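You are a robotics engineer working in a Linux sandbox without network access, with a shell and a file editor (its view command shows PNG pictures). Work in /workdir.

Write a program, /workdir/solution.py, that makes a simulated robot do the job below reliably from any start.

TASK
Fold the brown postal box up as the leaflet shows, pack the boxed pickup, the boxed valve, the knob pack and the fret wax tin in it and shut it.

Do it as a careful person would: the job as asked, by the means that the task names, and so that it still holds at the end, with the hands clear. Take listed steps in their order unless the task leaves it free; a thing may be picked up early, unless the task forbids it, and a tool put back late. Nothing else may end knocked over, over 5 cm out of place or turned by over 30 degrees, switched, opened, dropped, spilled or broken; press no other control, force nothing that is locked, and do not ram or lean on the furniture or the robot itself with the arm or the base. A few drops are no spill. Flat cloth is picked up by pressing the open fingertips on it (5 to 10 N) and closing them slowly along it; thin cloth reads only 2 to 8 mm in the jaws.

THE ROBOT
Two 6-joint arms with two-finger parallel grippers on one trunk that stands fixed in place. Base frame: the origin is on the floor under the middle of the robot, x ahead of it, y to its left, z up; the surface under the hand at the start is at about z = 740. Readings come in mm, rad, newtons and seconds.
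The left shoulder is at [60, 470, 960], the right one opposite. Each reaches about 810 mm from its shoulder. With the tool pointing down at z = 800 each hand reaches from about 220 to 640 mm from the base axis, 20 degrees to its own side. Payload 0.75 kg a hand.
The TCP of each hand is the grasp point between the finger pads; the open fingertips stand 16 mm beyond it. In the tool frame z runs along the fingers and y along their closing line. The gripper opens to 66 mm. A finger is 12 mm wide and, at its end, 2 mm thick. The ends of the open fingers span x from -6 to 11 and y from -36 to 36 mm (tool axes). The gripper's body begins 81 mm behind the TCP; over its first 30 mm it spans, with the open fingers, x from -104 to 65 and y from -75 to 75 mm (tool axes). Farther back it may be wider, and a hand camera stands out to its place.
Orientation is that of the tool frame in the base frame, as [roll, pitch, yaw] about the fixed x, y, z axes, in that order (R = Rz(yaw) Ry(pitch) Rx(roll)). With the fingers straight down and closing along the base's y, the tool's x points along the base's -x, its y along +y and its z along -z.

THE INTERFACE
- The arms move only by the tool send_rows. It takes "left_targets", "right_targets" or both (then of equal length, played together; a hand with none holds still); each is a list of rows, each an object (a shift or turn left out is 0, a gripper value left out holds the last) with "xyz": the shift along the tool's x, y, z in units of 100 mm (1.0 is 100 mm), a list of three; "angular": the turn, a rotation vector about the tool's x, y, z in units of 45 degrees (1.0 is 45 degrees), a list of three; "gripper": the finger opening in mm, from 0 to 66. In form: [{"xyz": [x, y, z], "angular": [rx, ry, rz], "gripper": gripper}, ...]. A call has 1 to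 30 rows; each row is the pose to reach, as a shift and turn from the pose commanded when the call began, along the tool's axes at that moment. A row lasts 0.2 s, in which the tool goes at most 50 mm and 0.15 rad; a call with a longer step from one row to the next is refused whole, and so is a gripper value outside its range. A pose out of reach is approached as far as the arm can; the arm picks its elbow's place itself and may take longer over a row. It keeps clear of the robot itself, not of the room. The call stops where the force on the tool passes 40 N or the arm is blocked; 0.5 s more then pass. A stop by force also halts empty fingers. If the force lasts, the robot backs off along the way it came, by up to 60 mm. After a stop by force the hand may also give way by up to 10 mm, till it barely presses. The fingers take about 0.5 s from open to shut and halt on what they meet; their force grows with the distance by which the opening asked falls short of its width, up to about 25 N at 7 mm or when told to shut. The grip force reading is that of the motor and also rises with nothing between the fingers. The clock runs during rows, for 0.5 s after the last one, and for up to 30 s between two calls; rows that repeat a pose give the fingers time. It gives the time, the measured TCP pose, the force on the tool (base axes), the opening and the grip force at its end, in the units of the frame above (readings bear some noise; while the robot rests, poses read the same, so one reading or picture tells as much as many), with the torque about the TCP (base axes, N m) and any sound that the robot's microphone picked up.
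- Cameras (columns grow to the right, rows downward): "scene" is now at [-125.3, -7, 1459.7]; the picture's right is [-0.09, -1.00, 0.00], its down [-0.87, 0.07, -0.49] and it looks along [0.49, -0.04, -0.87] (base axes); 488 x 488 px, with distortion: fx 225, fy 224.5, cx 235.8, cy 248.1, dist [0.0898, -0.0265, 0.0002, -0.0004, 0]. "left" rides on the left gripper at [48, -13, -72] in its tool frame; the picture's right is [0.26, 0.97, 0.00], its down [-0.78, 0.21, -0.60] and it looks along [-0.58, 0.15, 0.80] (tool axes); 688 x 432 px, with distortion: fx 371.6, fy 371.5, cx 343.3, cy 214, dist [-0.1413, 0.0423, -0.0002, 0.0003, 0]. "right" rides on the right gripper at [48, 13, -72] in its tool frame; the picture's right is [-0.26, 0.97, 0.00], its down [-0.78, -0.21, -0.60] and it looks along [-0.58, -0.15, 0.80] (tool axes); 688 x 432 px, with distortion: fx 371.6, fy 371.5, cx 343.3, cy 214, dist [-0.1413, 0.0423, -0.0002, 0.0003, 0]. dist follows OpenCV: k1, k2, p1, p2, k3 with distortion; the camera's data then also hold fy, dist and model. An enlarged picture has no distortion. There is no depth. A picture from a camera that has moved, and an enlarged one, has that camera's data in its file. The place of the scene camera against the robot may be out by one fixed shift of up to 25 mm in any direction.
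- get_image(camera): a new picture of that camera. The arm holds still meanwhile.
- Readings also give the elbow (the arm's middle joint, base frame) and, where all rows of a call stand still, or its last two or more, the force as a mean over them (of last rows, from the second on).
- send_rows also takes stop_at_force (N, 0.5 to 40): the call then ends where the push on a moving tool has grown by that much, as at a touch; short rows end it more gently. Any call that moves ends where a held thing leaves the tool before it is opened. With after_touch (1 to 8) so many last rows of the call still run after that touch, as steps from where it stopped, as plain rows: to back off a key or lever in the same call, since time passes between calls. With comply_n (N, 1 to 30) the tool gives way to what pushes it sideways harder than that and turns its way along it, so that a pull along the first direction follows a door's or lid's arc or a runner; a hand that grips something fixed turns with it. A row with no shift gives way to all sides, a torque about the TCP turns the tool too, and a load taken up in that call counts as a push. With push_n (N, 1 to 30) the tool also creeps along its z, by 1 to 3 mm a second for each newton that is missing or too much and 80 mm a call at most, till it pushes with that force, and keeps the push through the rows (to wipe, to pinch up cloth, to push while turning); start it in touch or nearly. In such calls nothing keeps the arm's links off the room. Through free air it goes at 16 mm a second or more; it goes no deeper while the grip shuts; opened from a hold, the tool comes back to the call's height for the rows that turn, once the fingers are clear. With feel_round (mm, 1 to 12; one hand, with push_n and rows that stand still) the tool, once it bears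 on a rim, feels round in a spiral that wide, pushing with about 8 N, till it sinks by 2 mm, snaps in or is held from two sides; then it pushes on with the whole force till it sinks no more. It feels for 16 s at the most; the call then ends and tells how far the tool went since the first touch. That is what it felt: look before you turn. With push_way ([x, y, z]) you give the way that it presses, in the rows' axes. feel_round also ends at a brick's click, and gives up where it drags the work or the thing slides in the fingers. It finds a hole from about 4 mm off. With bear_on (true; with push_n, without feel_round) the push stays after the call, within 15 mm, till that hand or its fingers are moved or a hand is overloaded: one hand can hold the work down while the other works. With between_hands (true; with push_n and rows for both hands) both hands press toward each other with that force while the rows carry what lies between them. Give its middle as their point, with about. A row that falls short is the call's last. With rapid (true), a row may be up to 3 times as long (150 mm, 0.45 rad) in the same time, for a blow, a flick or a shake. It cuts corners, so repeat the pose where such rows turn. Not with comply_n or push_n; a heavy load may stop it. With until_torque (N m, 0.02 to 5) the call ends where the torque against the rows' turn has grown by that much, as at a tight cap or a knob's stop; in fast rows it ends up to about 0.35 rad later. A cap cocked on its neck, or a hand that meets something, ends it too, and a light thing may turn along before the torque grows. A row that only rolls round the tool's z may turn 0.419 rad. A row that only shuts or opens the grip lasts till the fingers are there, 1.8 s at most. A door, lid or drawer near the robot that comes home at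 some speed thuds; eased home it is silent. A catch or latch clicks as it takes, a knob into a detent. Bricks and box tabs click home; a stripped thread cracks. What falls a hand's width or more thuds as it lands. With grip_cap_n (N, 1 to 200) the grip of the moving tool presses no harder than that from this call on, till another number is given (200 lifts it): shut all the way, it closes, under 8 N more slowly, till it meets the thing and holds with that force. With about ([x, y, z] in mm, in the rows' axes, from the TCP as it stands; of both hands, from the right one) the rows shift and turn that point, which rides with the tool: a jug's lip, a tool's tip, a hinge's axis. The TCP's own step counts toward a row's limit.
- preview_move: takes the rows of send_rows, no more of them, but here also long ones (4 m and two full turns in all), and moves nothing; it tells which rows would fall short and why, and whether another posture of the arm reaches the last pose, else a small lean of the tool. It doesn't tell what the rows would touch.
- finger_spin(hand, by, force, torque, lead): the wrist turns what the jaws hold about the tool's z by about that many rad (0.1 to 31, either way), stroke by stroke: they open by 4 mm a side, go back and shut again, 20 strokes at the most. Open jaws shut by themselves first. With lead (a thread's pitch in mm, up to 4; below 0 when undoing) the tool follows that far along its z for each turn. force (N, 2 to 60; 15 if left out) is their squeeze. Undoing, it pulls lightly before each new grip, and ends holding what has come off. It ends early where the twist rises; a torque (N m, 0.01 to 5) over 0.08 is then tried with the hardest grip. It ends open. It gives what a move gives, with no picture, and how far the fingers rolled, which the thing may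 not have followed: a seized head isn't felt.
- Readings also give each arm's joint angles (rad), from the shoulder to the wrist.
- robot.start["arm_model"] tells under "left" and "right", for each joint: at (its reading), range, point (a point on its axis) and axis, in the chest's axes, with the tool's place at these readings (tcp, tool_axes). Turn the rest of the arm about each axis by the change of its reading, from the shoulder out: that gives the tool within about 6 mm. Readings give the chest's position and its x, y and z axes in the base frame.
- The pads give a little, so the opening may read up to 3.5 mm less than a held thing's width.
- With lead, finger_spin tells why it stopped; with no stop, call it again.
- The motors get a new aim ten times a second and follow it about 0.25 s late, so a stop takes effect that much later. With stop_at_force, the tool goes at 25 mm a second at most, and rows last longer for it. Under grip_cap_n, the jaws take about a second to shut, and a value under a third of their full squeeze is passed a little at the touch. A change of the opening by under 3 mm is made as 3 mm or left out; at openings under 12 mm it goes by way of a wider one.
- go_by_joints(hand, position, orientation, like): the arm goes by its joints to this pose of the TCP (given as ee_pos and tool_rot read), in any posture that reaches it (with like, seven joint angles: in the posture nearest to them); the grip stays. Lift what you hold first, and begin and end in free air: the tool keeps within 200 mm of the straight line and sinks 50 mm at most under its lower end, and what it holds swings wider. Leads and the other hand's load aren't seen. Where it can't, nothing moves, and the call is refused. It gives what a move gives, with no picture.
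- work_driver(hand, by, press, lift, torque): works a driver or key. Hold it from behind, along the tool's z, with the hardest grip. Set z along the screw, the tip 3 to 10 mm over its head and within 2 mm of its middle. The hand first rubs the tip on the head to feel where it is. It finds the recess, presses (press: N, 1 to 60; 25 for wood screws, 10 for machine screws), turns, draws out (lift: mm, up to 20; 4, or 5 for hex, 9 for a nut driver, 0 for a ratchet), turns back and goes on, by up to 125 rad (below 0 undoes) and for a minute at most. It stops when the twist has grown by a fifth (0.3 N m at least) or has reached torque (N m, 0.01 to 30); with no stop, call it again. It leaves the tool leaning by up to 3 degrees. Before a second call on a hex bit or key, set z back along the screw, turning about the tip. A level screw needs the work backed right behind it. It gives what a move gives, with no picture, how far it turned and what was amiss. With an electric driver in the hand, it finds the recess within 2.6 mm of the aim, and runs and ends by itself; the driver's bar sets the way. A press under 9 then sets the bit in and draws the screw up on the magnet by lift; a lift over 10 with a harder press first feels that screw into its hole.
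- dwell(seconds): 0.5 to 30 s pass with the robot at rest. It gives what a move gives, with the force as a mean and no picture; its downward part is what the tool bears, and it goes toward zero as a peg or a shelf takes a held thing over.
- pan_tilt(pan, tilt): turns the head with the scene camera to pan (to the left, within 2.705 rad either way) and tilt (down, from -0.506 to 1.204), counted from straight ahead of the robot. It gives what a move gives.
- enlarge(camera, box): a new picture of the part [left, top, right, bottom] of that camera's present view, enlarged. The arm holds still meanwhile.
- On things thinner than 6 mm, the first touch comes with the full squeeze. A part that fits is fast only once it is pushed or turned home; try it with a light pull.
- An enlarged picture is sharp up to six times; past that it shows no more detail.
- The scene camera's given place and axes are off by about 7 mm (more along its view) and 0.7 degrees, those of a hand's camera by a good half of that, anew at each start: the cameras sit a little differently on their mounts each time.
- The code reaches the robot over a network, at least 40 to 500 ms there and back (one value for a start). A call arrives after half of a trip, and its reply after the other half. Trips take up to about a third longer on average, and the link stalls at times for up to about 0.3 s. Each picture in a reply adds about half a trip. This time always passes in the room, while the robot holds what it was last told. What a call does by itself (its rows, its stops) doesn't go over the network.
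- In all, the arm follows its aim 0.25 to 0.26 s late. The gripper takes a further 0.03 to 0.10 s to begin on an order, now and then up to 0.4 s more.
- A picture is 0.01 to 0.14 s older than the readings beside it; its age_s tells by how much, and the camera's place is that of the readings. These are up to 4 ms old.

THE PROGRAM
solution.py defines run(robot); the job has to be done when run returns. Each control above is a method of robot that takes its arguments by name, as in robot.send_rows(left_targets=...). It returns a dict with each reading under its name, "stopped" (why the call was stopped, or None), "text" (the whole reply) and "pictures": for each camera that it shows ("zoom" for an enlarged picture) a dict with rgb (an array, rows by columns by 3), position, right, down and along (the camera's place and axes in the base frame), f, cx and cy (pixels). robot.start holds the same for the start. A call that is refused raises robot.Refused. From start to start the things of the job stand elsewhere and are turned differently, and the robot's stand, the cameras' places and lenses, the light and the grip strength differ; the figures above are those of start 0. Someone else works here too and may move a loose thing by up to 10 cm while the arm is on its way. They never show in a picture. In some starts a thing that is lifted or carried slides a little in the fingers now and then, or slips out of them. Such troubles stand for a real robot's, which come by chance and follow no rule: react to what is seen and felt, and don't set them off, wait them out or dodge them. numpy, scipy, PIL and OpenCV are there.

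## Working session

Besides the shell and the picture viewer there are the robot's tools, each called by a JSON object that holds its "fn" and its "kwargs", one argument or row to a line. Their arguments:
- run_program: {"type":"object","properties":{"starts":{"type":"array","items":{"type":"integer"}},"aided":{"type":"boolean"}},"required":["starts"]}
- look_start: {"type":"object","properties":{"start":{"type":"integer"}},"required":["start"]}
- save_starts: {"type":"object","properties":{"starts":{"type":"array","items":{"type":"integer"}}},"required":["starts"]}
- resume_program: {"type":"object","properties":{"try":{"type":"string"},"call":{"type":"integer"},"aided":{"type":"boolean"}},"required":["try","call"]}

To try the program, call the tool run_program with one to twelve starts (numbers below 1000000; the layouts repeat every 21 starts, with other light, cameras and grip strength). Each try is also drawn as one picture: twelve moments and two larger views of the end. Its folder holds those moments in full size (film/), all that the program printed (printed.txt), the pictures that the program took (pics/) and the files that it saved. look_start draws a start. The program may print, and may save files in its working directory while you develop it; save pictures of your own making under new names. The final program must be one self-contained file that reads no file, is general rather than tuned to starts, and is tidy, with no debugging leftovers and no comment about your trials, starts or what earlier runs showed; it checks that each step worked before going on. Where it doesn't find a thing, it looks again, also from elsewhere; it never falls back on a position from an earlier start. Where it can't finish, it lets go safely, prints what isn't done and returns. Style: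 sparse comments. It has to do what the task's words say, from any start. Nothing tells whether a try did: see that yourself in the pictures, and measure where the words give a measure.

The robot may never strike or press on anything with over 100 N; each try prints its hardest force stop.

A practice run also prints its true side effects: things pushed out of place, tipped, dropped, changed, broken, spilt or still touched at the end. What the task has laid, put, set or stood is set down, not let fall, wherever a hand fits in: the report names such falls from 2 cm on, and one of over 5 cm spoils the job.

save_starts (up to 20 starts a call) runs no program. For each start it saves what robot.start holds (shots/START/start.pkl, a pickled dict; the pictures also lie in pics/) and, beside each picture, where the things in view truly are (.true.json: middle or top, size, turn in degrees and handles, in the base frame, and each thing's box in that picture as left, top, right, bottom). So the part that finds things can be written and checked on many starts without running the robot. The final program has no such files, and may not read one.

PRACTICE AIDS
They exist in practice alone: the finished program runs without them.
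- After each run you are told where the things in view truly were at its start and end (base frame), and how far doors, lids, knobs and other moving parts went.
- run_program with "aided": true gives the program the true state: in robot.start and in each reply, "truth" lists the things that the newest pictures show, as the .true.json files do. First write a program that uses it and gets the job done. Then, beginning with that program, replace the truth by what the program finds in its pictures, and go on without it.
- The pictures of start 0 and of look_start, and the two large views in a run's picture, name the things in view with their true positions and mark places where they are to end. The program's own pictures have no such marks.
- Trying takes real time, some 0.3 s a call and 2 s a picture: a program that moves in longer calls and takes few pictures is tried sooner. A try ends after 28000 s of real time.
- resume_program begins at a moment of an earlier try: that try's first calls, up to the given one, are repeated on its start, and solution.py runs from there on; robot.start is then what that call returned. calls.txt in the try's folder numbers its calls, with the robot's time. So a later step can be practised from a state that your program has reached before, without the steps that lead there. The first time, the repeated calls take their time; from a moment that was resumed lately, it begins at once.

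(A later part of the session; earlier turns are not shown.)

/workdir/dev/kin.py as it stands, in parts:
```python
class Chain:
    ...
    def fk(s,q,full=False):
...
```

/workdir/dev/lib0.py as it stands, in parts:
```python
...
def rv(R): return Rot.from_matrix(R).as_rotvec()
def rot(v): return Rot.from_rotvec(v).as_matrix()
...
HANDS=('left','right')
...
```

```bash
cd /workdir/dev; cat outline.py; cat fake.py; cat e4.py; cat e5.py; cat a6.py
```

```text
exec(open('lib0.py').read()); exec(open('kin.py').read())
from scipy.ndimage import map_coordinates
HALF=[(0,-193.4),(36,-193.4),(38,-196.3),(70,-196.3),(72,-193.4),(91.7,-193.4),(94.5,-134.4),(98,-134.4),(99.3,-134.4),(99.3,-138.4),(137.3,-138.4),(148,-118),(148,-79.5),(149.7,-79.5),(149.7,79.5),(148,79.5),(148,118),(137,138.3),(99.3,138.3),(99.3,135.3),(92.4,135.3),(92.4,140.6),(100.3,141.9),(109.6,148.2),(118.9,158.3),(127.9,172.5),(136.6,189.7),(136.6,263.2),(92.5,280.4),(92.5,288),(87,288),(75,332.1),(0,332.1)]
SLOT=[(35,-78),(35,-73),(72,-73),(72,-78)]
def segs():
    S=[]
    for sg in (1,-1):
        for poly,closed in ((HALF,0),(SLOT,1)):
            P=np.array(poly+poly[:closed],float)
            for i,(a,b) in enumerate(zip(P[:-1],P[1:])):
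                d=unit(b-a); n=np.array([d[1],-d[0]])
                S.append((a*[sg,1],b*[sg,1],n*[sg,1],i+100*closed))
    return S
def samples(step=3):
    P=[];N=[];T=[];I=[]
    for a,b,n,i in segs():
        L=np.linalg.norm(b-a)
        if L<4: continue
        k=max(1,int((L-2)/step))
        for t in (np.arange(k)+.5)/k: P.append(np.r_[a+(b-a)*(1+t*(L-2))/L,0]); N.append(np.r_[n,0]); T.append(np.r_[unit(b-a),0]); I.append(i)
    return map(np.array,(P,N,T,I))
def moved(c,x,pivot):
    Q=rot(x[3:]); d=dict(c); d['position']=pivot+Q@(c['position']-pivot)+x[:3]
    for k in('right','down','along'): d[k]=Q@c[k]
    return d
def feat(c):
    im=cv2.GaussianBlur(c['rgb'].astype(np.float32),(0,0),0.7)
    return (im[...,0]-im[...,2])/(im.sum(-1)+30), im.mean(-1)
def fit(c,B,pivot,sig=(8,0.06),ranges=(60,40,25,15,8,5,4,4),step=3):
    P,N,T,I=samples(step); Pw=P@B.R.T+B.c; Nw=N@B.R.T; Tw=T@B.R.T
    F,L=feat(c); h,w=F.shape; x=np.zeros(6); W=np.diag(1/np.r_[[sig[0]]*3,[sig[1]]*3]**2)
    for rg in ranges:
        cc=moved(c,x,pivot); v=Pw-cc['position']
        Q=Pw+np.outer(np.where((v*Nw).sum(1)>0,2.9,0.3),[0,0,1])
        q=(Q-cc['position'])@np.array([cc['right'],cc['down'],cc['along']]).T
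        u=project(cc,Q); t=project(cc,Q+Tw*.5)-u; n=np.stack([t[:,1],-t[:,0]],1); n/=np.linalg.norm(n,axis=1)[:,None]
        sc=((project(cc,Q+Nw*.5)-u)*n).sum(1)*2; n*=np.sign(sc)[:,None]
        ok=(q[:,2]>20)&(np.hypot(q[:,0],q[:,1])<1.25*q[:,2])&(u[:,0]>2)&(u[:,0]<w-3)&(u[:,1]>2)&(u[:,1]<h-3)
        if rg>10: ok&=I<100
        s=np.arange(-rg-4,rg+4.1,0.5); g=u[:,None]+n[:,None]*s[None,:,None]
        f=map_coordinates(F,[g[...,1],g[...,0]],order=1,mode='nearest'); l=map_coordinates(L,[g[...,1],g[...,0]],order=1,mode='nearest')
        a,b=f[:,:-16],f[:,16:]
        cand=(a>0.07)&(b<-0.06)&(l[:,16:]>25)&(l[:,:-16]>40)
        gr=np.where(cand,f[:,7:-9]-f[:,9:-7],0)/(1+(s[8:-8]/rg)**2)
        k=gr.argmax(1); ok&=gr.max(1)>0.02
        idx=np.clip(k[:,None]+np.arange(-3,4),0,gr.shape[1]-1); ww=np.take_along_axis(np.maximum(f[:,7:-9]-f[:,9:-7],0),idx,1)**2+1e-12
        d=(ww*s[8:-8][idx]).sum(1)/ww.sum(1); tg=u+n*d[:,None]
        for it in range(5):
            res=lambda x:((project(moved(c,x,pivot),Q[ok])-tg[ok])*n[ok]).sum(1)
            r=res(x); J=np.stack([(res(x+e)-r)/e.sum() for e in np.diag([.01]*3+[1e-5]*3)],1)
            s0=max(0.7,rg/6); wt=1/(1+(r/s0)**2)**2/s0**2/3
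            H=J.T@(J*wt[:,None])+W; x=x-np.linalg.solve(H,J.T@(wt*r)+W@x)
    return x,np.linalg.inv(H),dict(u=u[ok],tg=tg[ok],r=r,I=I[ok],mm=-r/np.abs(sc[ok]),all=u)
def exact_box(th):
    b=th['brown postal box']; loc={'left side':(-96.6,0),'right side':(96.6,0),'front wall':(0,-81.6),'back wall':(0,81.7),'lid':(0,134.7),'lid flap':(0,287.5),'wall top':(0,-134.4),'inner wall':(0,-141.4),'left lid wing':(-91.8,211.4),'right lid wing':(91.8,211.4)}
    A=np.array([(0,0)]+[v for k,v in loc.items() if k in th]); Z=np.array([b['centre'][:2]]+[th[k]['pivot'][:2] for k in loc if k in th])
    a,z=(A-A.mean(0))@[1,1j],(Z-Z.mean(0))@[1,1j]; yaw=np.angle((z*a.conj()).sum())
    return Box(Z.mean(0)-rot([0,0,yaw])[:2,:2]@A.mean(0),yaw)
if __name__=='__main__':
    import collections
    acc=collections.defaultdict(list)
    for run in ('011_start0','011_start9'):
        log=pickle.load(open(f'../runs/{run}/log.pkl','rb')); B=exact_box(truth(log[3][3]))
        for l in log:
            if l[1]=='enlarge':
                c=l[3]['pictures']['zoom']; x,C,o=fit(c,B,B.c,sig=(10,0.012),ranges=(25,15,8,5,4,4),step=1.5)
                print(run,x[:3],np.degrees(x[3:]),len(o['r']),np.median(abs(o['r'])).round(2))
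                for i,m in zip(o['I'],o['mm']): acc[i].append(m)
    for i in sorted(acc): print(i,(HALF[i],HALF[i+1]) if i<100 else SLOT[i-100],len(acc[i]),np.median(acc[i]).round(2),end=' | ')
"""kinematic dry run of solution.py"""
import sys,pickle,json,numpy as np
from scipy.spatial.transform import Rotation as Rot
ns={}; exec(open('/workdir/solution.py').read(),ns)
exec(open('/workdir/dev/lib0.py').read()); exec(open('/workdir/dev/kin.py').read())
class Fake:
    class Refused(Exception): pass
    def __init__(s,n):
        s.start=pickle.load(open(f'/workdir/shots/{n}/start.pkl','rb')); s.start['truth']=json.load(open(f'/workdir/shots/{n}/pics/000_scene.true.json'))['things']
        s.cur=dict(s.start); s.ch={h:Chain(s.start['arm_model'][h],np.array([0,0,960.])) for h in HANDS}
        s.pose={h:(np.array(s.start[h+'_ee_pos']),rpy(s.start[h+'_tool_rot'])) for h in HANDS}
    def put(s,h,p,R):
        q,e=s.ch[h].ik(p,R,qof(s.cur,h)); s.pose[h]=(p,R)
        if e>2: print('FAKE miss',h,p,e)
        s.cur[h+'_ee_pos']=p; s.cur[h+'_tool_rot']=to_rpy(R); s.cur[h+'_joint angles']=np.insert(q,2,0)
    def send_rows(s,**kw):
        for h in HANDS:
            p0,R0=s.pose[h]
            for r in kw.get(h+'_targets',[]):
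                p,R=p0+R0@np.array(r['xyz'])*100,R0@rot(np.array(r['angular'])*np.pi/4)
                assert np.linalg.norm(p-s.pose[h][0])<=50 and np.linalg.norm(rv(R@s.pose[h][1].T))<=0.15
                s.put(h,p,R)
        print('   q',*[np.round(qof(s.cur,h),2).tolist() for h in HANDS if h+'_targets' in kw])
        return dict(s.cur)
    def go_by_joints(s,hand,position,orientation,like=None):
        if like is not None: s.cur[hand+'_joint angles']=like
        s.put(hand,np.array(position),rpy(orientation)); return dict(s.cur)
    def __getattr__(s,n):
        def f(**kw):
            r=dict(s.cur); r['pictures']=dict(r['pictures'],zoom=r['pictures']['scene']); return r
        return f
import os; os.chdir('/tmp'); ns['run'](Fake(int(sys.argv[1])))
def run(robot):
    g=Rig2(robot); t=truth(robot.start)['brown postal box']; B=Box(t['centre'],np.radians(t['yaw']))
    g.call('pan_tilt',pan=0,tilt=0.9); g.look()
    g.joints('left',[330,150,980],DOWN); g.joints('right',[330,-250,980],DOWN)
    RL=frame(B.d(0,-1,-1),B.d(1,0,0)); o=[-4,0,16]
    g.move(left=(tcp_for(B.p(0,30,150),RL,o),RL,66))
    g.move(left=(tcp_for(B.p(0,0,12),RL,o),RL,66),hold=1,sync=True); g.show('left','',B,o)
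    g.move(left=(tcp_for(B.p(0,0,-18),RL,o),RL,66),step=8,hold=1); g.show('left','',B,o)
    a=np.radians(20)
    RR=frame(B.d(np.sin(a),0,-np.cos(a)),B.d(-1,0,0)); off=[2,33,16]
    g.move(right=(tcp_for(B.p(-175,-50,130),RR,off),RR,66))
    g.move(right=(tcp_for(B.p(-162,0,10),RR,off),RR,66),hold=1,sync=True); g.show('right','',B,off)
    def go(x,z,step=5):
        g.move(right=(tcp_for(B.p(x,0,z),RR,off),RR,66),step=step,hold=1); g.show('right',(round(x),round(z)),B,off)
    go(-162,-2); go(-148,-2); go(-138,-2)
    for th in (5,10,15,20,30,40,50,60,75,90):
        r=42; go(-96.6-r*np.cos(np.radians(th)),r*np.sin(np.radians(th)))
    g.zoom(B.p(-100,0,0),150); g.look('right')
    go(-140,42); go(-160,42); g.call('dwell',seconds=10); g.show('right'); g.look()
    g.save()
@guarded
def run(robot,g):
    rng=np.random.default_rng(2); t=truth(robot.start)['brown postal box']; B=Box(t['centre'],np.radians(t['yaw']))
    pickle.dump({k:v for k,v in robot.start.items() if k!='pictures'},open('start.pkl','wb'))
    g.call('pan_tilt',pan=0,tilt=0.9)
    for h,sg in (('left',1),('right',-1)): g.joints(h,[330,sg*330,980],DOWN)
    g.look()
    for p in ([436,-170,740],[436,0,740],[436,170,740]): g.zoom(p,160)
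    for h,sg in (('left',1),('right',-1)):
        k=0
        while k<9:
            p=np.array([rng.uniform(350,520),rng.uniform(-150,150)+sg*30,rng.uniform(800,860)])
            R=rot([-sg*rng.uniform(0,.9),rng.uniform(-.5,.2),0])@rot([0,0,-sg*rng.uniform(-.3,1.9)])@DOWN
            q,e=g.arm[h].ch.ik(p,R,natural(g.arm[h],p,R))
            if e>1 or q[2]<0.8 or q[1]>1.05 or abs(q[4])<0.3 or abs(q[3])>1.6: continue
            k+=1
            g.transit(**{h:(p,R)},hold=1); g.look(h)
            for j in range(3):
                d=unit(rng.normal(size=3)*[1,1,0.5])*20; w=rng.normal(size=3)*0.06
                g.move(**{h:[(p+d,rot(w)@R),(p,R)]},step=8,turn=0.04,hold=1); g.look(h)
        g.transit(**{h:([330,sg*330,980],DOWN)})
    g.save()
from outline import *
out={}; vis=[]
for run in ('011_start0','011_start9'):
    log=pickle.load(open(f'../runs/{run}/log.pkl','rb')); B=exact_box(truth(log[3][3])); k=0; out[run]=[]
    for l in log:
        if l[1]=='get_image' and l[2]['camera']!='scene':
            h=l[2]['camera']; r=l[3]; c=r['pictures'][h]
            rr=r if h+'_ee_pos' in r else last
            p=np.array(rr[h+'_ee_pos']); R=rpy(rr[h+'_tool_rot']); tip=p+R@[2,0,16]
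            best=None
            for rg in ((60,40,25,15,8,5,4,4),(30,20,12,8,5,4,4)):
                x,C,o=fit(c,B,tip,ranges=rg); sc=(abs(o['r'])<1).sum()
                if best is None or sc>best[0]: best=(sc,x,C,o)
            sc,x,C,o=best
            out[run].append((h,qof(rr,h),p,R,x,C,sc,len(o['r']),c))
            if k%4==0: print(run[4:],h[0],np.round(qof(rr,h),1),end=' ')
            print(f"{x[:3]}{np.degrees(x[3:])}{sc}/{len(o['r'])}",end='\n' if k%4==3 else ' ') if k%4<3 else print(np.sqrt(np.diag(C))[:3])
            if k%12==0:
                im=c['rgb'][...,::-1].copy()
                for u in o['all']:
                    if abs(u).max()<2000: cv2.circle(im,(int(u[0]),int(u[1])),1,(0,0,255),-1)
                for u in o['tg']: cv2.circle(im,(int(u[0]),int(u[1])),1,(0,255,0),-1)
                vis.append(im)
            k+=1
        elif 'left_ee_pos' in l[3]: last=l[3]
pickle.dump(out,open('cal.pkl','wb'))
from mont import mont; mont(vis,'../pics/m.png',4,300)
```

View /workdir/start0/pics/000_scene.png

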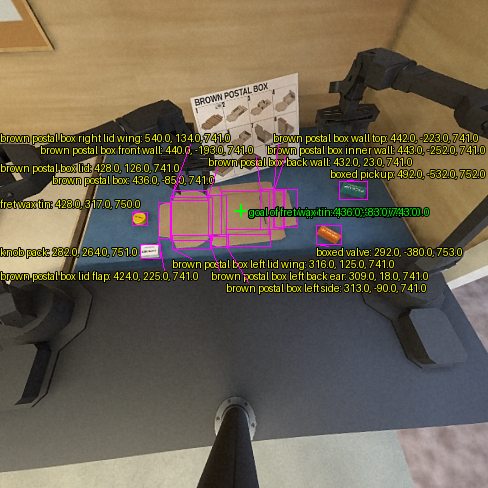

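```bash
cd /workdir; ls pics; cat shots/0/pics/000_scene.true.json | python3 -c "
import json,sys
d=json.load(sys.stdin)
for t in d['things']: print(t)
print([k for k in d])"; ls runs/009_start0 runs/009_start0/pics runs/009_start0/film
```

```text
all_a.png
leaf.png
m.png
rect.png
{'name': 'brown postal box', 'centre': [436.0, -85.0, 741.0], 'size': [193.0, 163.0, 3.0], 'yaw': 2.0, 'tilt': 0, 'foot_top_z': [740.0, 743.0], 'box': [221, 191, 269, 234]}
{'name': 'boxed pickup', 'centre': [492.0, -532.0, 752.0], 'size': [90.0, 36.0, 24.0], 'yaw': 61.0, 'tilt': 0, 'foot_top_z': [740.0, 764.0], 'box': [339, 181, 367, 199]}
{'name': 'brown postal box inside', 'top': [436.0, -83.0, 743.0], 'size': [166.0, 126.0], 'yaw': 2.0}
{'name': 'boxed valve', 'centre': [292.0, -380.0, 753.0], 'size': [75.0, 28.0, 26.0], 'yaw': 47.0, 'tilt': 0, 'foot_top_z': [740.0, 766.0], 'box': [316, 225, 341, 244]}
{'name': 'knob pack', 'centre': [282.0, 264.0, 751.0], 'size': [60.0, 42.0, 22.0], 'yaw': 91.0, 'tilt': 0, 'foot_top_z': [740.0, 762.0], 'box': [140, 244, 160, 258]}
{'name': 'fret wax tin', 'centre': [428.0, 317.0, 750.0], 'size': [48.0, 48.0, 21.0], 'yaw': -113.0, 'tilt': 0, 'foot_top_z': [740.0, 761.0], 'box': [132, 212, 147, 225]}
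{'name': 'brown postal box left lid wing', 'centre': [316.0, 125.0, 741.0], 'handles': [[298.0, 137.0, 741.0]], 'moves': 'turns', 'axis': [-0.04, 1.0, 0.0], 'pivot': [336.0, 123.0, 741.0], 'now': 0.0, 'shut_open': [90.0, 0.0], 'box': [172, 235, 210, 249]}
{'name': 'brown postal box left back ear', 'centre': [309.0, 18.0, 741.0], 'handles': [[319.0, 41.0, 741.0]], 'moves': 'turns', 'axis': [1.0, 0.04, 0.0], 'pivot': [309.0, -12.0, 741.0], 'now': 0.0, 'shut_open': [90.0, 0.0], 'box': [211, 234, 228, 247]}
{'name': 'brown postal box lid', 'centre': [428.0, 126.0, 741.0], 'moves': 'turns', 'axis': [1.0, 0.04, 0.0], 'pivot': [431.0, 50.0, 741.0], 'now': 0.0, 'shut_open': [90.0, 0.0], 'box': [170, 197, 212, 240]}
{'name': 'brown postal box back wall', 'centre': [432.0, 23.0, 741.0], 'moves': 'turns', 'axis': [1.0, 0.04, 0.0], 'pivot': [433.0, -3.0, 741.0], 'now': -0.0, 'shut_open': [90.0, 0.0], 'box': [208, 195, 226, 236]}
{'name': 'brown postal box inner wall', 'centre': [443.0, -252.0, 741.0], 'handles': [[443.0, -271.0, 741.0]], 'moves': 'turns', 'axis': [-1.0, -0.04, 0.0], 'pivot': [442.0, -226.0, 741.0], 'now': -0.0, 'shut_open': [90.0, 0.0], 'box': [274, 189, 297, 227]}
{'name': 'brown postal box wall top', 'centre': [442.0, -223.0, 741.0], 'moves': 'turns', 'axis': [-1.0, -0.04, 0.0], 'pivot': [441.0, -219.0, 741.0], 'now': -0.0, 'shut_open': [90.0, 0.0], 'box': [273, 190, 284, 227]}
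{'name': 'brown postal box lid flap', 'centre': [424.0, 225.0, 741.0], 'handles': [[424.0, 239.0, 741.0]], 'moves': 'turns', 'axis': [1.0, 0.04, 0.0], 'pivot': [425.0, 202.0, 741.0], 'now': 0.0, 'shut_open': [90.0, 0.0], 'box': [158, 202, 171, 238]}
{'name': 'brown postal box left side', 'centre': [313.0, -90.0, 741.0], 'moves': 'turns', 'axis': [-0.04, 1.0, 0.0], 'pivot': [340.0, -89.0, 741.0], 'now': 0.0, 'shut_open': [90.0, 0.0], 'box': [226, 229, 270, 246]}
{'name': 'brown postal box front wall', 'centre': [440.0, -193.0, 741.0], 'moves': 'turns', 'axis': [-1.0, -0.04, 0.0], 'pivot': [439.0, -166.0, 741.0], 'now': -0.0, 'shut_open': [90.0, 0.0], 'box': [260, 189, 283, 229]}
{'name': 'brown postal box right lid wing', 'centre': [540.0, 134.0, 741.0], 'handles': [[556.0, 147.0, 741.0]], 'moves': 'turns', 'axis': [0.04, -1.0, 0.0], 'pivot': [520.0, 130.0, 741.0], 'now': 0.0, 'shut_open': [90.0, 0.0], 'box': [173, 190, 207, 200]}
['time_s', 'things']
runs/009_start0:
calls.txt
film
film.png
log.pkl
pics
printed.txt
solution.py

runs/009_start0/film:
00_0s.png
01_2s.png
02_9s.png
03_17s.png
04_23s.png
05_28s.png
06_28s.png
07_34s.png
08_39s.png
09_55s.png
10_55s.png
11_55s.png

runs/009_start0/pics:
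000_left.json
000_left.png
000_right.json
000_right.png
000_scene.json
000_scene.png
002_scene.json
002_scene.png
028_zoom.json
028_zoom.png
029_right.json
029_right.png
035_scene.json
035_scene.png
```

View /workdir/pics/leaf.png

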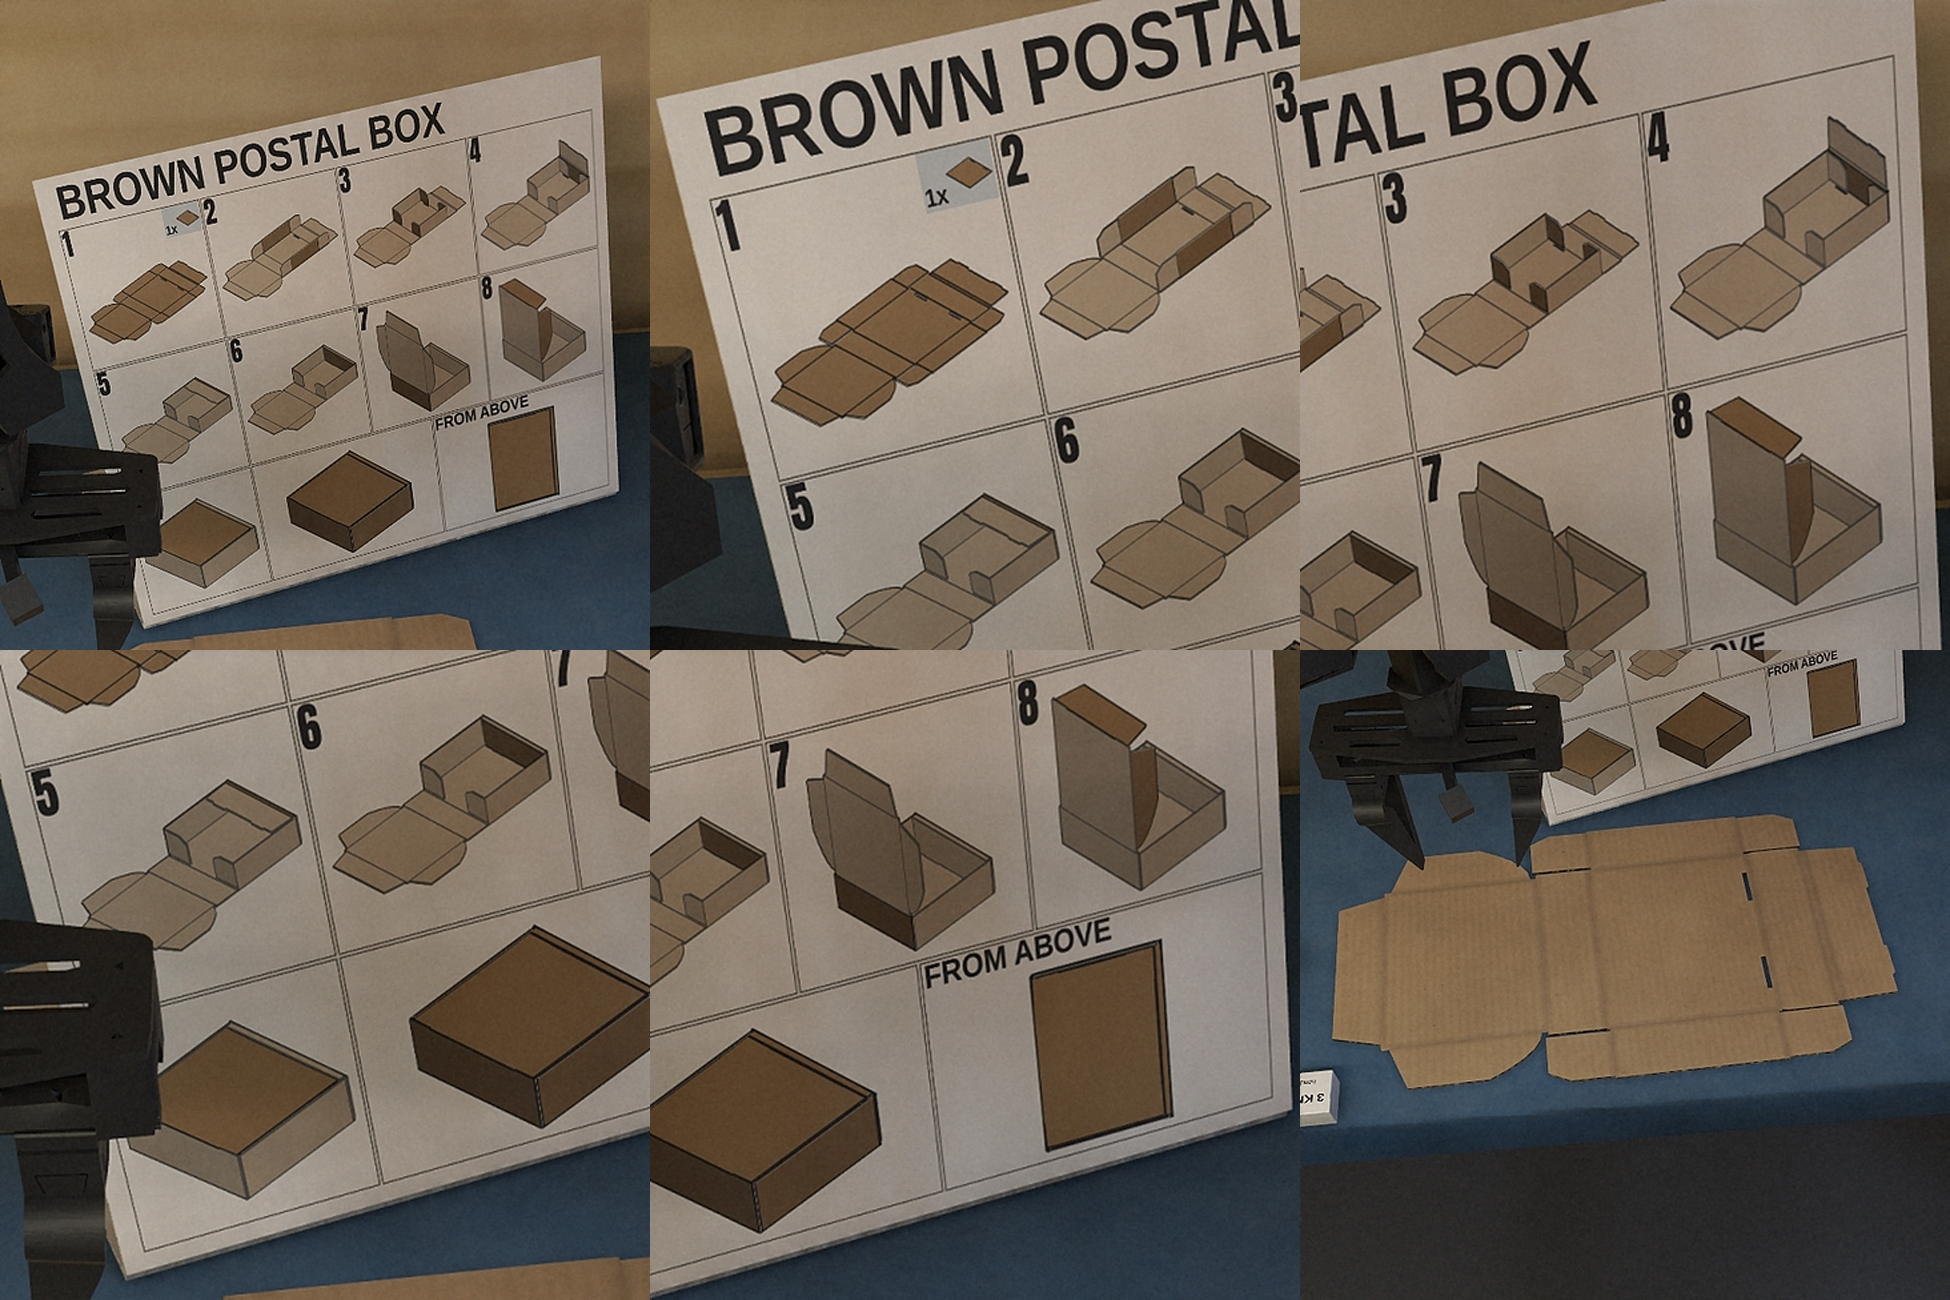

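View /workdir/runs/009_start0/film.png

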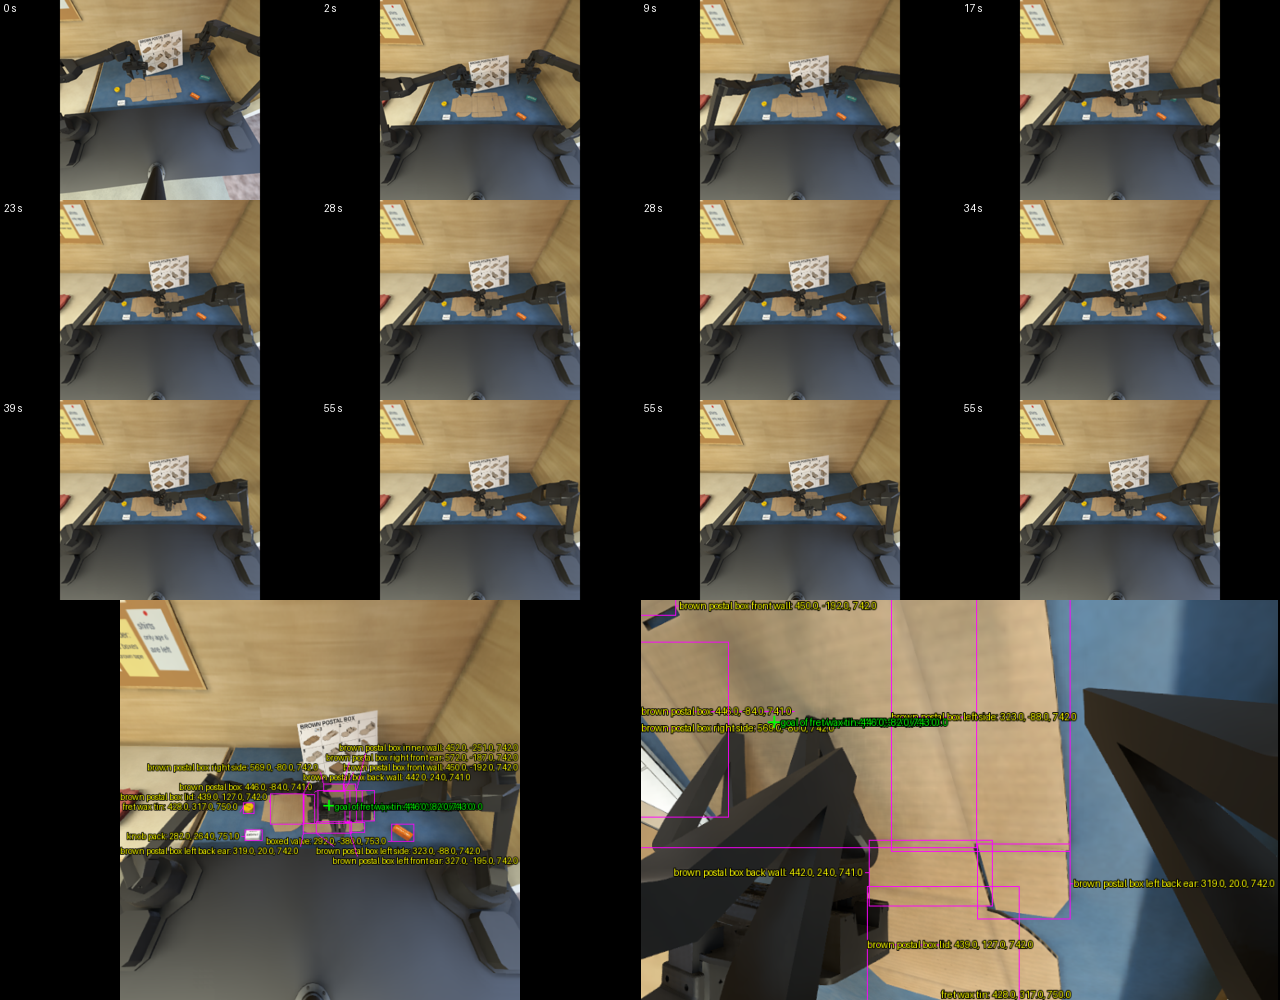

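```bash
cd /workdir/dev; cat > a7.py <<'E'
from outline import *
from scipy.optimize import least_squares
np.set_printoptions(precision=2,suppress=True,linewidth=170)
D=pickle.load(open('cal.pkl','rb'))
def gtorque(ch,q):
    p,R,J,pts=ch.fk(q,True); ax=J[3:].T
    ms=[(0.8,(pts[1]+pts[2])/2,1),(0.35,pts[2]*0.6+pts[4]*0.4,2),(0.4,pts[2]*0.2+pts[4]*0.8,3),(0.25,pts[4]+R[:,2]*40,4),(0.6,p-R[:,2]*100-R[:,0]*8,5)]
    return np.array([sum(m*9.81*np.cross(c-pts[j],[0,0,-1])@ax[j]/1000 for m,c,k in ms if k>=j) for j in range(6)])
for run in D:
    st=pickle.load(open(f'../runs/{run}/start.pkl','rb'))
    for hand in HANDS:
        ch=Chain(st['arm_model'][hand],np.array([0,0,960.]))
        S=[d for d in D[run] if d[0]==hand and d[6]>60 and d[6]>0.7*d[7]]
        G=[gtorque(ch,d[1]) for d in S]
        def res(v,raw=False):
            out=[]
            for d,g in zip(S,G):
                h,q,p,R,x,C,_,_,c=d
                p0,R0=ch.fk(q); p1,R1=ch.fk(q+v[:6]+v[6:12]*g)
                t0=p0+R0@[2,0,16]; t1=p1+R1@([2,0,16]+v[12:15]); R1=R1@rot(v[15:18])
                e=np.r_[t1-t0,rv(R1@R0.T)]-x
                out.append(e if raw else np.linalg.solve(np.linalg.cholesky(C+np.diag([.3]*3+[.001]*3)**2),e))
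            if raw: return np.array(out)
            return np.r_[np.concatenate(out),v/sig]
        for name,fl in (('offs',1e-6),('flex',0.03)):
            sig=np.r_[[0.05]*6,[fl]*6,[5]*3,[0.01]*3]
            v=least_squares(res,np.zeros(18),x_scale=sig,loss='soft_l1').x; e=res(v,True)
            print(run,hand,name,len(S),'med',np.median(abs(e[:,:3]),0),np.degrees(np.median(abs(e[:,3:]),0)),'chi',np.sqrt(np.mean(res(v)[:-18]**2)).round(2))
            print('    off',np.degrees(v[:6]),'flex',np.degrees(v[6:12]),'cam',v[12:15],np.degrees(v[15:]))
        print('    g range',np.min(G,0),np.max(G,0))
E
python3 a7.py
```

```text
011_start0 left offs 36 med [0.58 0.38 0.3 ] [0.06 0.15 0.07] chi 0.63
    off [-0.56 -0.21  0.32  1.38 -0.22 -3.9 ] flex [-0.  0.  0. -0.  0.  0.] cam [-0.2   1.83  3.1 ] [-0.29 -0.03  0.09]
011_start0 left flex 36 med [0.61 0.42 0.32] [0.05 0.13 0.06] chi 0.6
    off [-0.54 -0.14  0.07  1.32 -0.25 -3.87] flex [-0.   -0.02  0.09 -0.11  0.04  1.64] cam [-0.24  1.91  3.19] [-0.26 -0.01  0.09]
    g range [ 0.    5.9   2.81 -0.37 -0.24 -0.  ] [0.   9.34 3.94 0.07 0.34 0.04]
011_start0 right offs 36 med [0.84 1.11 0.51] [0.17 0.38 0.12] chi 2.65
    off [-0.72  0.52 -0.91 -0.24  2.11 -1.33] flex [ 0. -0. -0. -0. -0.  0.] cam [-6.6  -1.43  5.44] [-0.03  0.31 -0.05]
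011_start0 right flex 36 med [0.96 1.53 0.62] [0.13 0.47 0.14] chi 2.35
    off [-0.68  1.48 -1.74 -0.33  2.14 -1.2 ] flex [ 0.   -0.07  0.15 -1.31 -1.15 -1.96] cam [-5.8  -1.06  3.43] [ 0.2   0.4  -0.04]
    g range [ 0.    5.78  2.67 -0.36 -0.25 -0.02] [0.   9.59 4.   0.16 0.3  0.03]
011_start9 left offs 36 med [1.15 0.87 0.51] [0.07 0.12 0.16] chi 1.04
    off [ 0.02  0.16 -0.37 -0.92  1.52 -0.27] flex [ 0. -0. -0. -0. -0.  0.] cam [ 4.62 -3.84 -1.94] [-0.11  0.21  0.01]
011_start9 left flex 36 med [1.01 1.04 0.51] [0.09 0.1  0.19] chi 0.96
    off [ 0.07  0.57 -0.77 -1.06  1.5  -0.12] flex [-0.   -0.04  0.09 -0.6   0.04 -2.87] cam [ 4.55 -3.93 -2.74] [-0.08  0.21  0.01]
    g range [ 0.    5.89  2.8  -0.37 -0.23 -0.  ] [0.   9.36 3.94 0.07 0.34 0.04]
011_start9 right offs 36 med [0.89 0.41 0.43] [0.11 0.27 0.12] chi 1.68
    off [-1.   -0.29 -0.19  2.85  1.76  0.23] flex [ 0. -0. -0. -0. -0. -0.] cam [-0.39  1.01 -3.59] [-0.58  0.17  0.01]
011_start9 right flex 36 med [0.72 0.46 0.74] [0.07 0.14 0.13] chi 1.41
    off [-0.93  0.32 -0.07  2.98  1.91  0.19] flex [ -0.    -0.04  -0.12  -0.18  -0.17 -10.76] cam [-0.44  0.02 -4.82] [-0.49  0.04  0.01]
    g range [ 0.    5.77  2.67 -0.36 -0.25 -0.02] [0.   9.58 4.   0.16 0.3  0.03]
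```

```bash
cd /workdir/dev; cat > a8.py <<'E'
exec(open('a7.py').read().split('for run in D')[0])
for run in D:
    st=pickle.load(open(f'../runs/{run}/start.pkl','rb'))
    for hand in HANDS:
        ch=Chain(st['arm_model'][hand],np.array([0,0,960.]))
        S=[d for d in D[run] if d[0]==hand]
        G=[gtorque(ch,d[1]) for d in S]
        def res(v,raw=False):
            out=[]
            for i,(d,g) in enumerate(zip(S,G)):
                h,q,p,R,x,C,_,_,c=d
                p0,R0=ch.fk(q); p1,R1=ch.fk(q+v[:6]+v[12+6*(i//4):18+6*(i//4)])
                t0=p0+R0@[2,0,16]; t1=p1+R1@([2,0,16]+v[6:9]); R1=R1@rot(v[9:12])
                e=np.r_[t1-t0,rv(R1@R0.T)]-x
                out.append(e if raw else np.linalg.solve(np.linalg.cholesky(C+np.diag([.1]*3+[.0003]*3)**2),e))
            if raw: return np.array(out)
            return np.r_[np.concatenate(out),v/sig]
        sig=np.r_[[0.05]*6,[5]*3,[0.01]*3,[.001,.001,.001,.01,.01,.01]*9]
        v=least_squares(res,np.zeros(len(sig)),x_scale=sig,loss='soft_l1',max_nfev=12).x; e=res(v,True)
        print(run,hand,len(S),'med',np.median(abs(e[:,:3]),0),np.degrees(np.median(abs(e[:,3:]),0)))
        print('    off',np.degrees(v[:6]),'cam',v[6:9],np.degrees(v[9:12]))
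        for i in range(9): print('   ',S[4*i][1],'g',G[4*i][3:],'d',np.degrees(v[12+6*i:18+6*i]))
E
python3 a8.py
```

```text
011_start0 left 36 med [0.77 0.51 0.38] [0.09 0.14 0.12]
    off [-0.57  0.01  0.05  1.14 -0.27 -3.72] cam [-0.26  1.55  1.93] [-0.22  0.02  0.15]
    [0.99 0.92 1.05 0.37 0.65 0.73] g [-0.1   0.34  0.03] d [0.   0.   0.   0.02 0.05 0.  ]
    [ 0.54  0.4   2.04  1.29  0.64 -1.12] g [-0.25 -0.2   0.03] d [-0.    0.    0.   -0.03 -0.08 -0.01]
    [ 0.5   0.39  2.06  1.33  0.49 -0.79] g [-0.19 -0.14  0.03] d [-0.    0.   -0.   -0.01 -0.06 -0.  ]
    [0.93 0.84 1.19 0.02 0.69 0.07] g [-0.    0.32  0.  ] d [ 0.   -0.   -0.   -0.03 -0.03 -0.03]
    [ 0.43  0.77  1.56  1.27  0.78 -0.41] g [-0.32 -0.2   0.04] d [ 0.   -0.   -0.    0.04  0.03 -0.01]
    [ 0.89  0.29  2.03 -0.28  0.5   0.38] g [ 0.07  0.24 -0.  ] d [ 0.    0.    0.   -0.01  0.14 -0.04]
    [ 0.51  0.67  1.62  1.47  0.56 -0.97] g [-0.26 -0.18  0.03] d [-0.   -0.   -0.    0.05 -0.04 -0.  ]
    [ 0.52  0.54  1.87  1.31  0.39 -0.53] g [-0.15 -0.05  0.03] d [ 0.    0.    0.   -0.06  0.01 -0.01]
    [ 0.72  0.69  1.6   1.27  0.79 -2.09] g [-0.37 -0.23 -0.  ] d [-0.   -0.   -0.    0.08 -0.03 -0.04]
011_start0 right 36 med [1.6  1.78 0.78] [0.19 0.8  0.27]
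    off [-0.74  1.13 -1.84 -0.55  2.37 -1.28] cam [-2.76  0.47  3.09] [ 0.02  0.06 -0.05]
    [ 0.85  1.    0.87 -0.18  0.86  0.85] g [0.12 0.3  0.01] d [-0.   -0.   -0.   -0.04 -0.01  0.  ]
    [ 0.46  0.47  1.97  1.08  0.77 -0.85] g [-0.27 -0.19  0.03] d [0.   0.   0.   0.02 0.02 0.02]
    [ 1.05  0.61  1.6  -0.48  0.65 -0.09] g [ 0.14  0.19 -0.02] d [-0.    0.    0.    0.    0.04 -0.  ]
    [ 0.46  0.46  1.99  1.2   0.75 -1.65] g [-0.29 -0.25  0.01] d [ 0.   -0.   -0.    0.03  0.02 -0.02]
    [ 0.9   0.89  1.18  0.74  0.56 -0.75] g [-0.22  0.23  0.01] d [-0.    0.    0.   -0.03 -0.04 -0.01]
    [ 0.79  0.26  2.05 -0.28  0.43  0.04] g [ 0.05  0.29 -0.01] d [ 0.    0.    0.    0.01  0.01 -0.02]
    [0.91 0.85 1.1  0.03 0.9  0.72] g [0.02 0.23 0.01] d [-0.    0.    0.   -0.02  0.01  0.01]
    [ 0.82  0.43  1.83 -0.53  0.63  0.6 ] g [ 0.16  0.15 -0.01] d [-0.   -0.   -0.   -0.04  0.02 -0.02]
    [ 0.34  0.76  1.53  1.02  0.98 -0.41] g [-0.36 -0.2   0.03] d [ 0.   -0.   -0.    0.04  0.03 -0.01]
011_start9 left 36 med [0.87 0.9  0.55] [0.12 0.06 0.08]
    off [-0.07 -0.05 -0.19 -1.07  1.71 -0.14] cam [ 3.79 -3.26 -0.72] [-0.06  0.2   0.01]
    [0.99 0.92 1.05 0.38 0.65 0.72] g [-0.1   0.34  0.03] d [ 0.   -0.   -0.    0.05 -0.04 -0.02]
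    [ 0.53  0.4   2.03  1.28  0.64 -1.11] g [-0.25 -0.19  0.03] d [-0.   -0.   -0.    0.02 -0.05 -0.02]
    [ 0.5   0.39  2.06  1.32  0.49 -0.77] g [-0.19 -0.13  0.03] d [ 0.   -0.   -0.    0.02 -0.01 -0.03]
    [0.93 0.85 1.18 0.02 0.7  0.06] g [-0.01  0.32  0.  ] d [-0.    0.    0.   -0.01  0.18  0.04]
    [ 0.43  0.77  1.56  1.28  0.78 -0.41] g [-0.32 -0.2   0.04] d [-0.   -0.   -0.    0.04 -0.04 -0.03]
    [ 0.89  0.29  2.02 -0.28  0.49  0.39] g [ 0.07  0.25 -0.  ] d [-0.   -0.    0.   -0.02  0.06  0.  ]
    [ 0.52  0.67  1.62  1.46  0.56 -0.96] g [-0.26 -0.17  0.03] d [ 0.    0.    0.   -0.05  0.02  0.02]
    [ 0.52  0.54  1.87  1.33  0.38 -0.54] g [-0.15 -0.06  0.03] d [ 0.   -0.   -0.   -0.    0.07 -0.03]
    [ 0.72  0.68  1.6   1.27  0.79 -2.08] g [-0.37 -0.23 -0.  ] d [-0.    0.    0.   -0.09 -0.11  0.06]
011_start9 right 36 med [1.95 1.01 0.97] [0.17 0.53 0.32]
    off [-0.96 -0.74  0.3   2.97  1.56  0.26] cam [-0.16  1.15 -1.17] [-0.16 -0.    0.01]
    [ 0.85  0.99  0.88 -0.18  0.85  0.85] g [0.12 0.3  0.01] d [-0.    0.    0.   -0.01  0.03 -0.  ]
    [ 0.46  0.47  1.97  1.08  0.77 -0.85] g [-0.27 -0.19  0.03] d [ 0.   -0.   -0.    0.02  0.03 -0.01]
    [ 1.05  0.61  1.6  -0.48  0.65 -0.09] g [ 0.14  0.18 -0.02] d [-0.    0.    0.    0.03  0.01  0.03]
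    [ 0.46  0.46  1.99  1.19  0.75 -1.64] g [-0.29 -0.24  0.01] d [-0.   -0.    0.    0.01  0.03  0.01]
    [ 0.9   0.89  1.18  0.74  0.57 -0.75] g [-0.22  0.22  0.01] d [-0.   -0.   -0.    0.04  0.01  0.02]
    [ 0.79  0.26  2.05 -0.28  0.44  0.04] g [ 0.05  0.29 -0.01] d [ 0.    0.    0.    0.02  0.05 -0.01]
    [0.91 0.84 1.12 0.02 0.89 0.72] g [0.02 0.23 0.01] d [ 0.   -0.   -0.    0.01 -0.04 -0.  ]
    [ 0.81  0.43  1.83 -0.52  0.63  0.6 ] g [ 0.16  0.15 -0.01] d [ 0.    0.   -0.    0.01 -0.02 -0.01]
    [ 0.34  0.76  1.53  1.03  0.98 -0.41] g [-0.36 -0.2   0.03] d [-0.   -0.   -0.   -0.02 -0.03 -0.01]
```

```bash
cd /workdir/dev; cat > a8.py <<'E'
exec(open('a7.py').read().split('for run in D')[0])
def skew(v): return np.array([[0,-v[2],v[1]],[v[2],0,-v[0]],[-v[1],v[0],0]])
for run in D:
    st=pickle.load(open(f'../runs/{run}/start.pkl','rb'))
    for hand in HANDS:
        ch=Chain(st['arm_model'][hand],np.array([0,0,960.]))
        S=[d for d in D[run] if d[0]==hand]
        G=[gtorque(ch,d[1]) for d in S]
        sig=np.r_[[0.05]*6,[5]*3,[0.01]*3,[.0003,.0003,.0003,.01,.01,.01]*9]
        A=[];b=[]
        for i,d in enumerate(S):
            h,q,p,R,x,C,_,_,c=d
            p0,R0,J,_=ch.fk(q,True); J=J.copy(); J[:3]-=skew(R0@[2,0,16])@J[3:]
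            M=np.zeros((6,len(sig))); M[:,:6]=J; M[:3,6:9]=R0; M[3:,9:12]=R0; M[:,12+6*(i//4):18+6*(i//4)]=J
            L=np.linalg.inv(np.linalg.cholesky(C+np.diag([.15]*3+[.0003]*3)**2)); A.append(L@M); b.append(L@x)
        A=np.vstack(A); b=np.concatenate(b); v=np.linalg.solve(A.T@A+np.diag(sig**-2),A.T@b)
        print(run,hand,'chi',np.sqrt(np.mean((A@v-b)**2)).round(2),'off',np.degrees(v[:6]),'cam',v[6:9],np.degrees(v[9:12]))
        for i in range(9): print('   ',S[4*i][1],'g',G[4*i][3:],'d',np.degrees(v[15+6*i:18+6*i]), 'sd',np.sqrt(np.diag(S[4*i][5]))[:3])
E
python3 a8.py
```

```text
011_start0 left chi 0.61 off [-0.57 -0.28  0.4   1.33 -0.27 -3.77] cam [-0.41  1.66  3.33] [-0.25  0.01  0.15]
    [0.99 0.92 1.05 0.37 0.65 0.73] g [-0.1   0.34  0.03] d [-0.01  0.06  0.  ] sd [1.99 0.4  0.56]
    [ 0.54  0.4   2.04  1.29  0.64 -1.12] g [-0.25 -0.2   0.03] d [-0.03 -0.03 -0.06] sd [1.81 0.5  1.15]
    [ 0.5   0.39  2.06  1.33  0.49 -0.79] g [-0.19 -0.14  0.03] d [ 0.06 -0.06 -0.04] sd [1.19 0.44 0.9 ]
    [0.93 0.84 1.19 0.02 0.69 0.07] g [-0.    0.32  0.  ] d [ 0.02  0.09 -0.  ] sd [1.54 1.49 1.2 ]
    [ 0.43  0.77  1.56  1.27  0.78 -0.41] g [-0.32 -0.2   0.04] d [ 0.04 -0.05  0.01] sd [0.95 0.21 0.44]
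    [ 0.89  0.29  2.03 -0.28  0.5   0.38] g [ 0.07  0.24 -0.  ] d [-0.05 -0.02 -0.06] sd [0.31 0.28 0.19]
    [ 0.51  0.67  1.62  1.47  0.56 -0.97] g [-0.26 -0.18  0.03] d [-0.06 -0.02  0.12] sd [1.35 0.67 1.57]
    [ 0.52  0.54  1.87  1.31  0.39 -0.53] g [-0.15 -0.05  0.03] d [-0.    0.03  0.01] sd [2.68 2.34 0.94]
    [ 0.72  0.69  1.6   1.27  0.79 -2.09] g [-0.37 -0.23 -0.  ] d [ 0.08 -0.01 -0.13] sd [1.32 1.13 0.72]
011_start0 right chi 1.24 off [-0.81  0.21 -1.37 -0.63  2.07 -1.1 ] cam [-0.64 -0.31  8.68] [-0.56  1.05 -0.04]
    [ 0.85  1.    0.87 -0.18  0.86  0.85] g [0.12 0.3  0.01] d [-0.28  0.46 -0.53] sd [1.24 1.3  2.07]
    [ 0.46  0.47  1.97  1.08  0.77 -0.85] g [-0.27 -0.19  0.03] d [-0.14 -0.36  0.8 ] sd [0.87 0.22 0.5 ]
    [ 1.05  0.61  1.6  -0.48  0.65 -0.09] g [ 0.14  0.19 -0.02] d [ 0.79 -0.18 -1.06] sd [1.72 0.59 0.47]
    [ 0.46  0.46  1.99  1.2   0.75 -1.65] g [-0.29 -0.25  0.01] d [0.75 0.31 0.41] sd [0.75 0.28 0.34]
    [ 0.9   0.89  1.18  0.74  0.56 -0.75] g [-0.22  0.23  0.01] d [-0.43 -0.28  0.98] sd [1.2  0.59 0.24]
    [ 0.79  0.26  2.05 -0.28  0.43  0.04] g [ 0.05  0.29 -0.01] d [ 0.47  0.02 -0.73] sd [0.58 0.22 0.39]
    [0.91 0.85 1.1  0.03 0.9  0.72] g [0.02 0.23 0.01] d [-0.81  0.62  0.08] sd [2.85 2.68 4.89]
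    [ 0.82  0.43  1.83 -0.53  0.63  0.6 ] g [ 0.16  0.15 -0.01] d [-0.14  0.16 -0.59] sd [0.77 0.65 0.54]
    [ 0.34  0.76  1.53  1.02  0.98 -0.41] g [-0.36 -0.2   0.03] d [-0.26 -0.65  0.61] sd [0.41 0.2  0.46]
011_start9 left chi 0.79 off [-0.08  0.09 -0.6  -1.02  1.51 -0.15] cam [ 7.14 -3.25 -1.18] [-0.08  0.54  0.01]
    [0.99 0.92 1.05 0.38 0.65 0.72] g [-0.1   0.34  0.03] d [-0.34  0.17  0.25] sd [3.01 0.58 0.75]
    [ 0.53  0.4   2.03  1.28  0.64 -1.11] g [-0.25 -0.19  0.03] d [ 0.07  0.09 -0.04] sd [0.89 0.49 0.63]
    [ 0.5   0.39  2.06  1.32  0.49 -0.77] g [-0.19 -0.13  0.03] d [-0.06 -0.12  0.11] sd [0.89 0.42 0.83]
    [0.93 0.85 1.18 0.02 0.7  0.06] g [-0.01  0.32  0.  ] d [ 0.41 -0.03 -0.58] sd [1.18 1.03 0.6 ]
    [ 0.43  0.77  1.56  1.28  0.78 -0.41] g [-0.32 -0.2   0.04] d [-0.02 -0.34 -0.05] sd [0.67 0.22 0.45]
    [ 0.89  0.29  2.02 -0.28  0.49  0.39] g [ 0.07  0.25 -0.  ] d [ 0.2  -0.08 -0.49] sd [0.47 0.34 0.19]
    [ 0.52  0.67  1.62  1.46  0.56 -0.96] g [-0.26 -0.17  0.03] d [-0.09 -0.03  0.29] sd [1.03 0.49 1.62]
    [ 0.52  0.54  1.87  1.33  0.38 -0.54] g [-0.15 -0.06  0.03] d [-0.36 -0.12  0.32] sd [2.32 1.16 3.18]
    [ 0.72  0.68  1.6   1.27  0.79 -2.08] g [-0.37 -0.23 -0.  ] d [0.16 0.52 0.19] sd [3.07 2.11 1.24]
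011_start9 right chi 0.88 off [-1.13 -0.03 -0.62  2.87  1.8   0.01] cam [ 1.11  1.88 -4.15] [-0.71  0.27  0.  ]
    [ 0.85  0.99  0.88 -0.18  0.85  0.85] g [0.12 0.3  0.01] d [-0.06  0.   -0.1 ] sd [1.13 1.33 2.87]
    [ 0.46  0.47  1.97  1.08  0.77 -0.85] g [-0.27 -0.19  0.03] d [-0.33  0.12  0.35] sd [0.4  0.19 0.64]
    [ 1.05  0.61  1.6  -0.48  0.65 -0.09] g [ 0.14  0.18 -0.02] d [ 0.06 -0.27  0.14] sd [3.48 1.09 1.08]
    [ 0.46  0.46  1.99  1.19  0.75 -1.64] g [-0.29 -0.24  0.01] d [0.09 0.2  0.16] sd [1.07 0.24 0.58]
    [ 0.9   0.89  1.18  0.74  0.57 -0.75] g [-0.22  0.22  0.01] d [ 0.5   0.01 -0.09] sd [1.37 0.84 0.44]
    [ 0.79  0.26  2.05 -0.28  0.44  0.04] g [ 0.05  0.29 -0.01] d [ 0.19 -0.01 -0.13] sd [0.6  0.23 0.4 ]
    [0.91 0.84 1.12 0.02 0.89 0.72] g [0.02 0.23 0.01] d [-0.12  0.1   0.  ] sd [0.94 0.94 1.04]
    [ 0.81  0.43  1.83 -0.52  0.63  0.6 ] g [ 0.16  0.15 -0.01] d [ 0.12  0.05 -0.24] sd [0.85 0.69 0.43]
    [ 0.34  0.76  1.53  1.03  0.98 -0.41] g [-0.36 -0.2   0.03] d [-0.34 -0.13 -0.09] sd [0.59 0.16 0.51]
```

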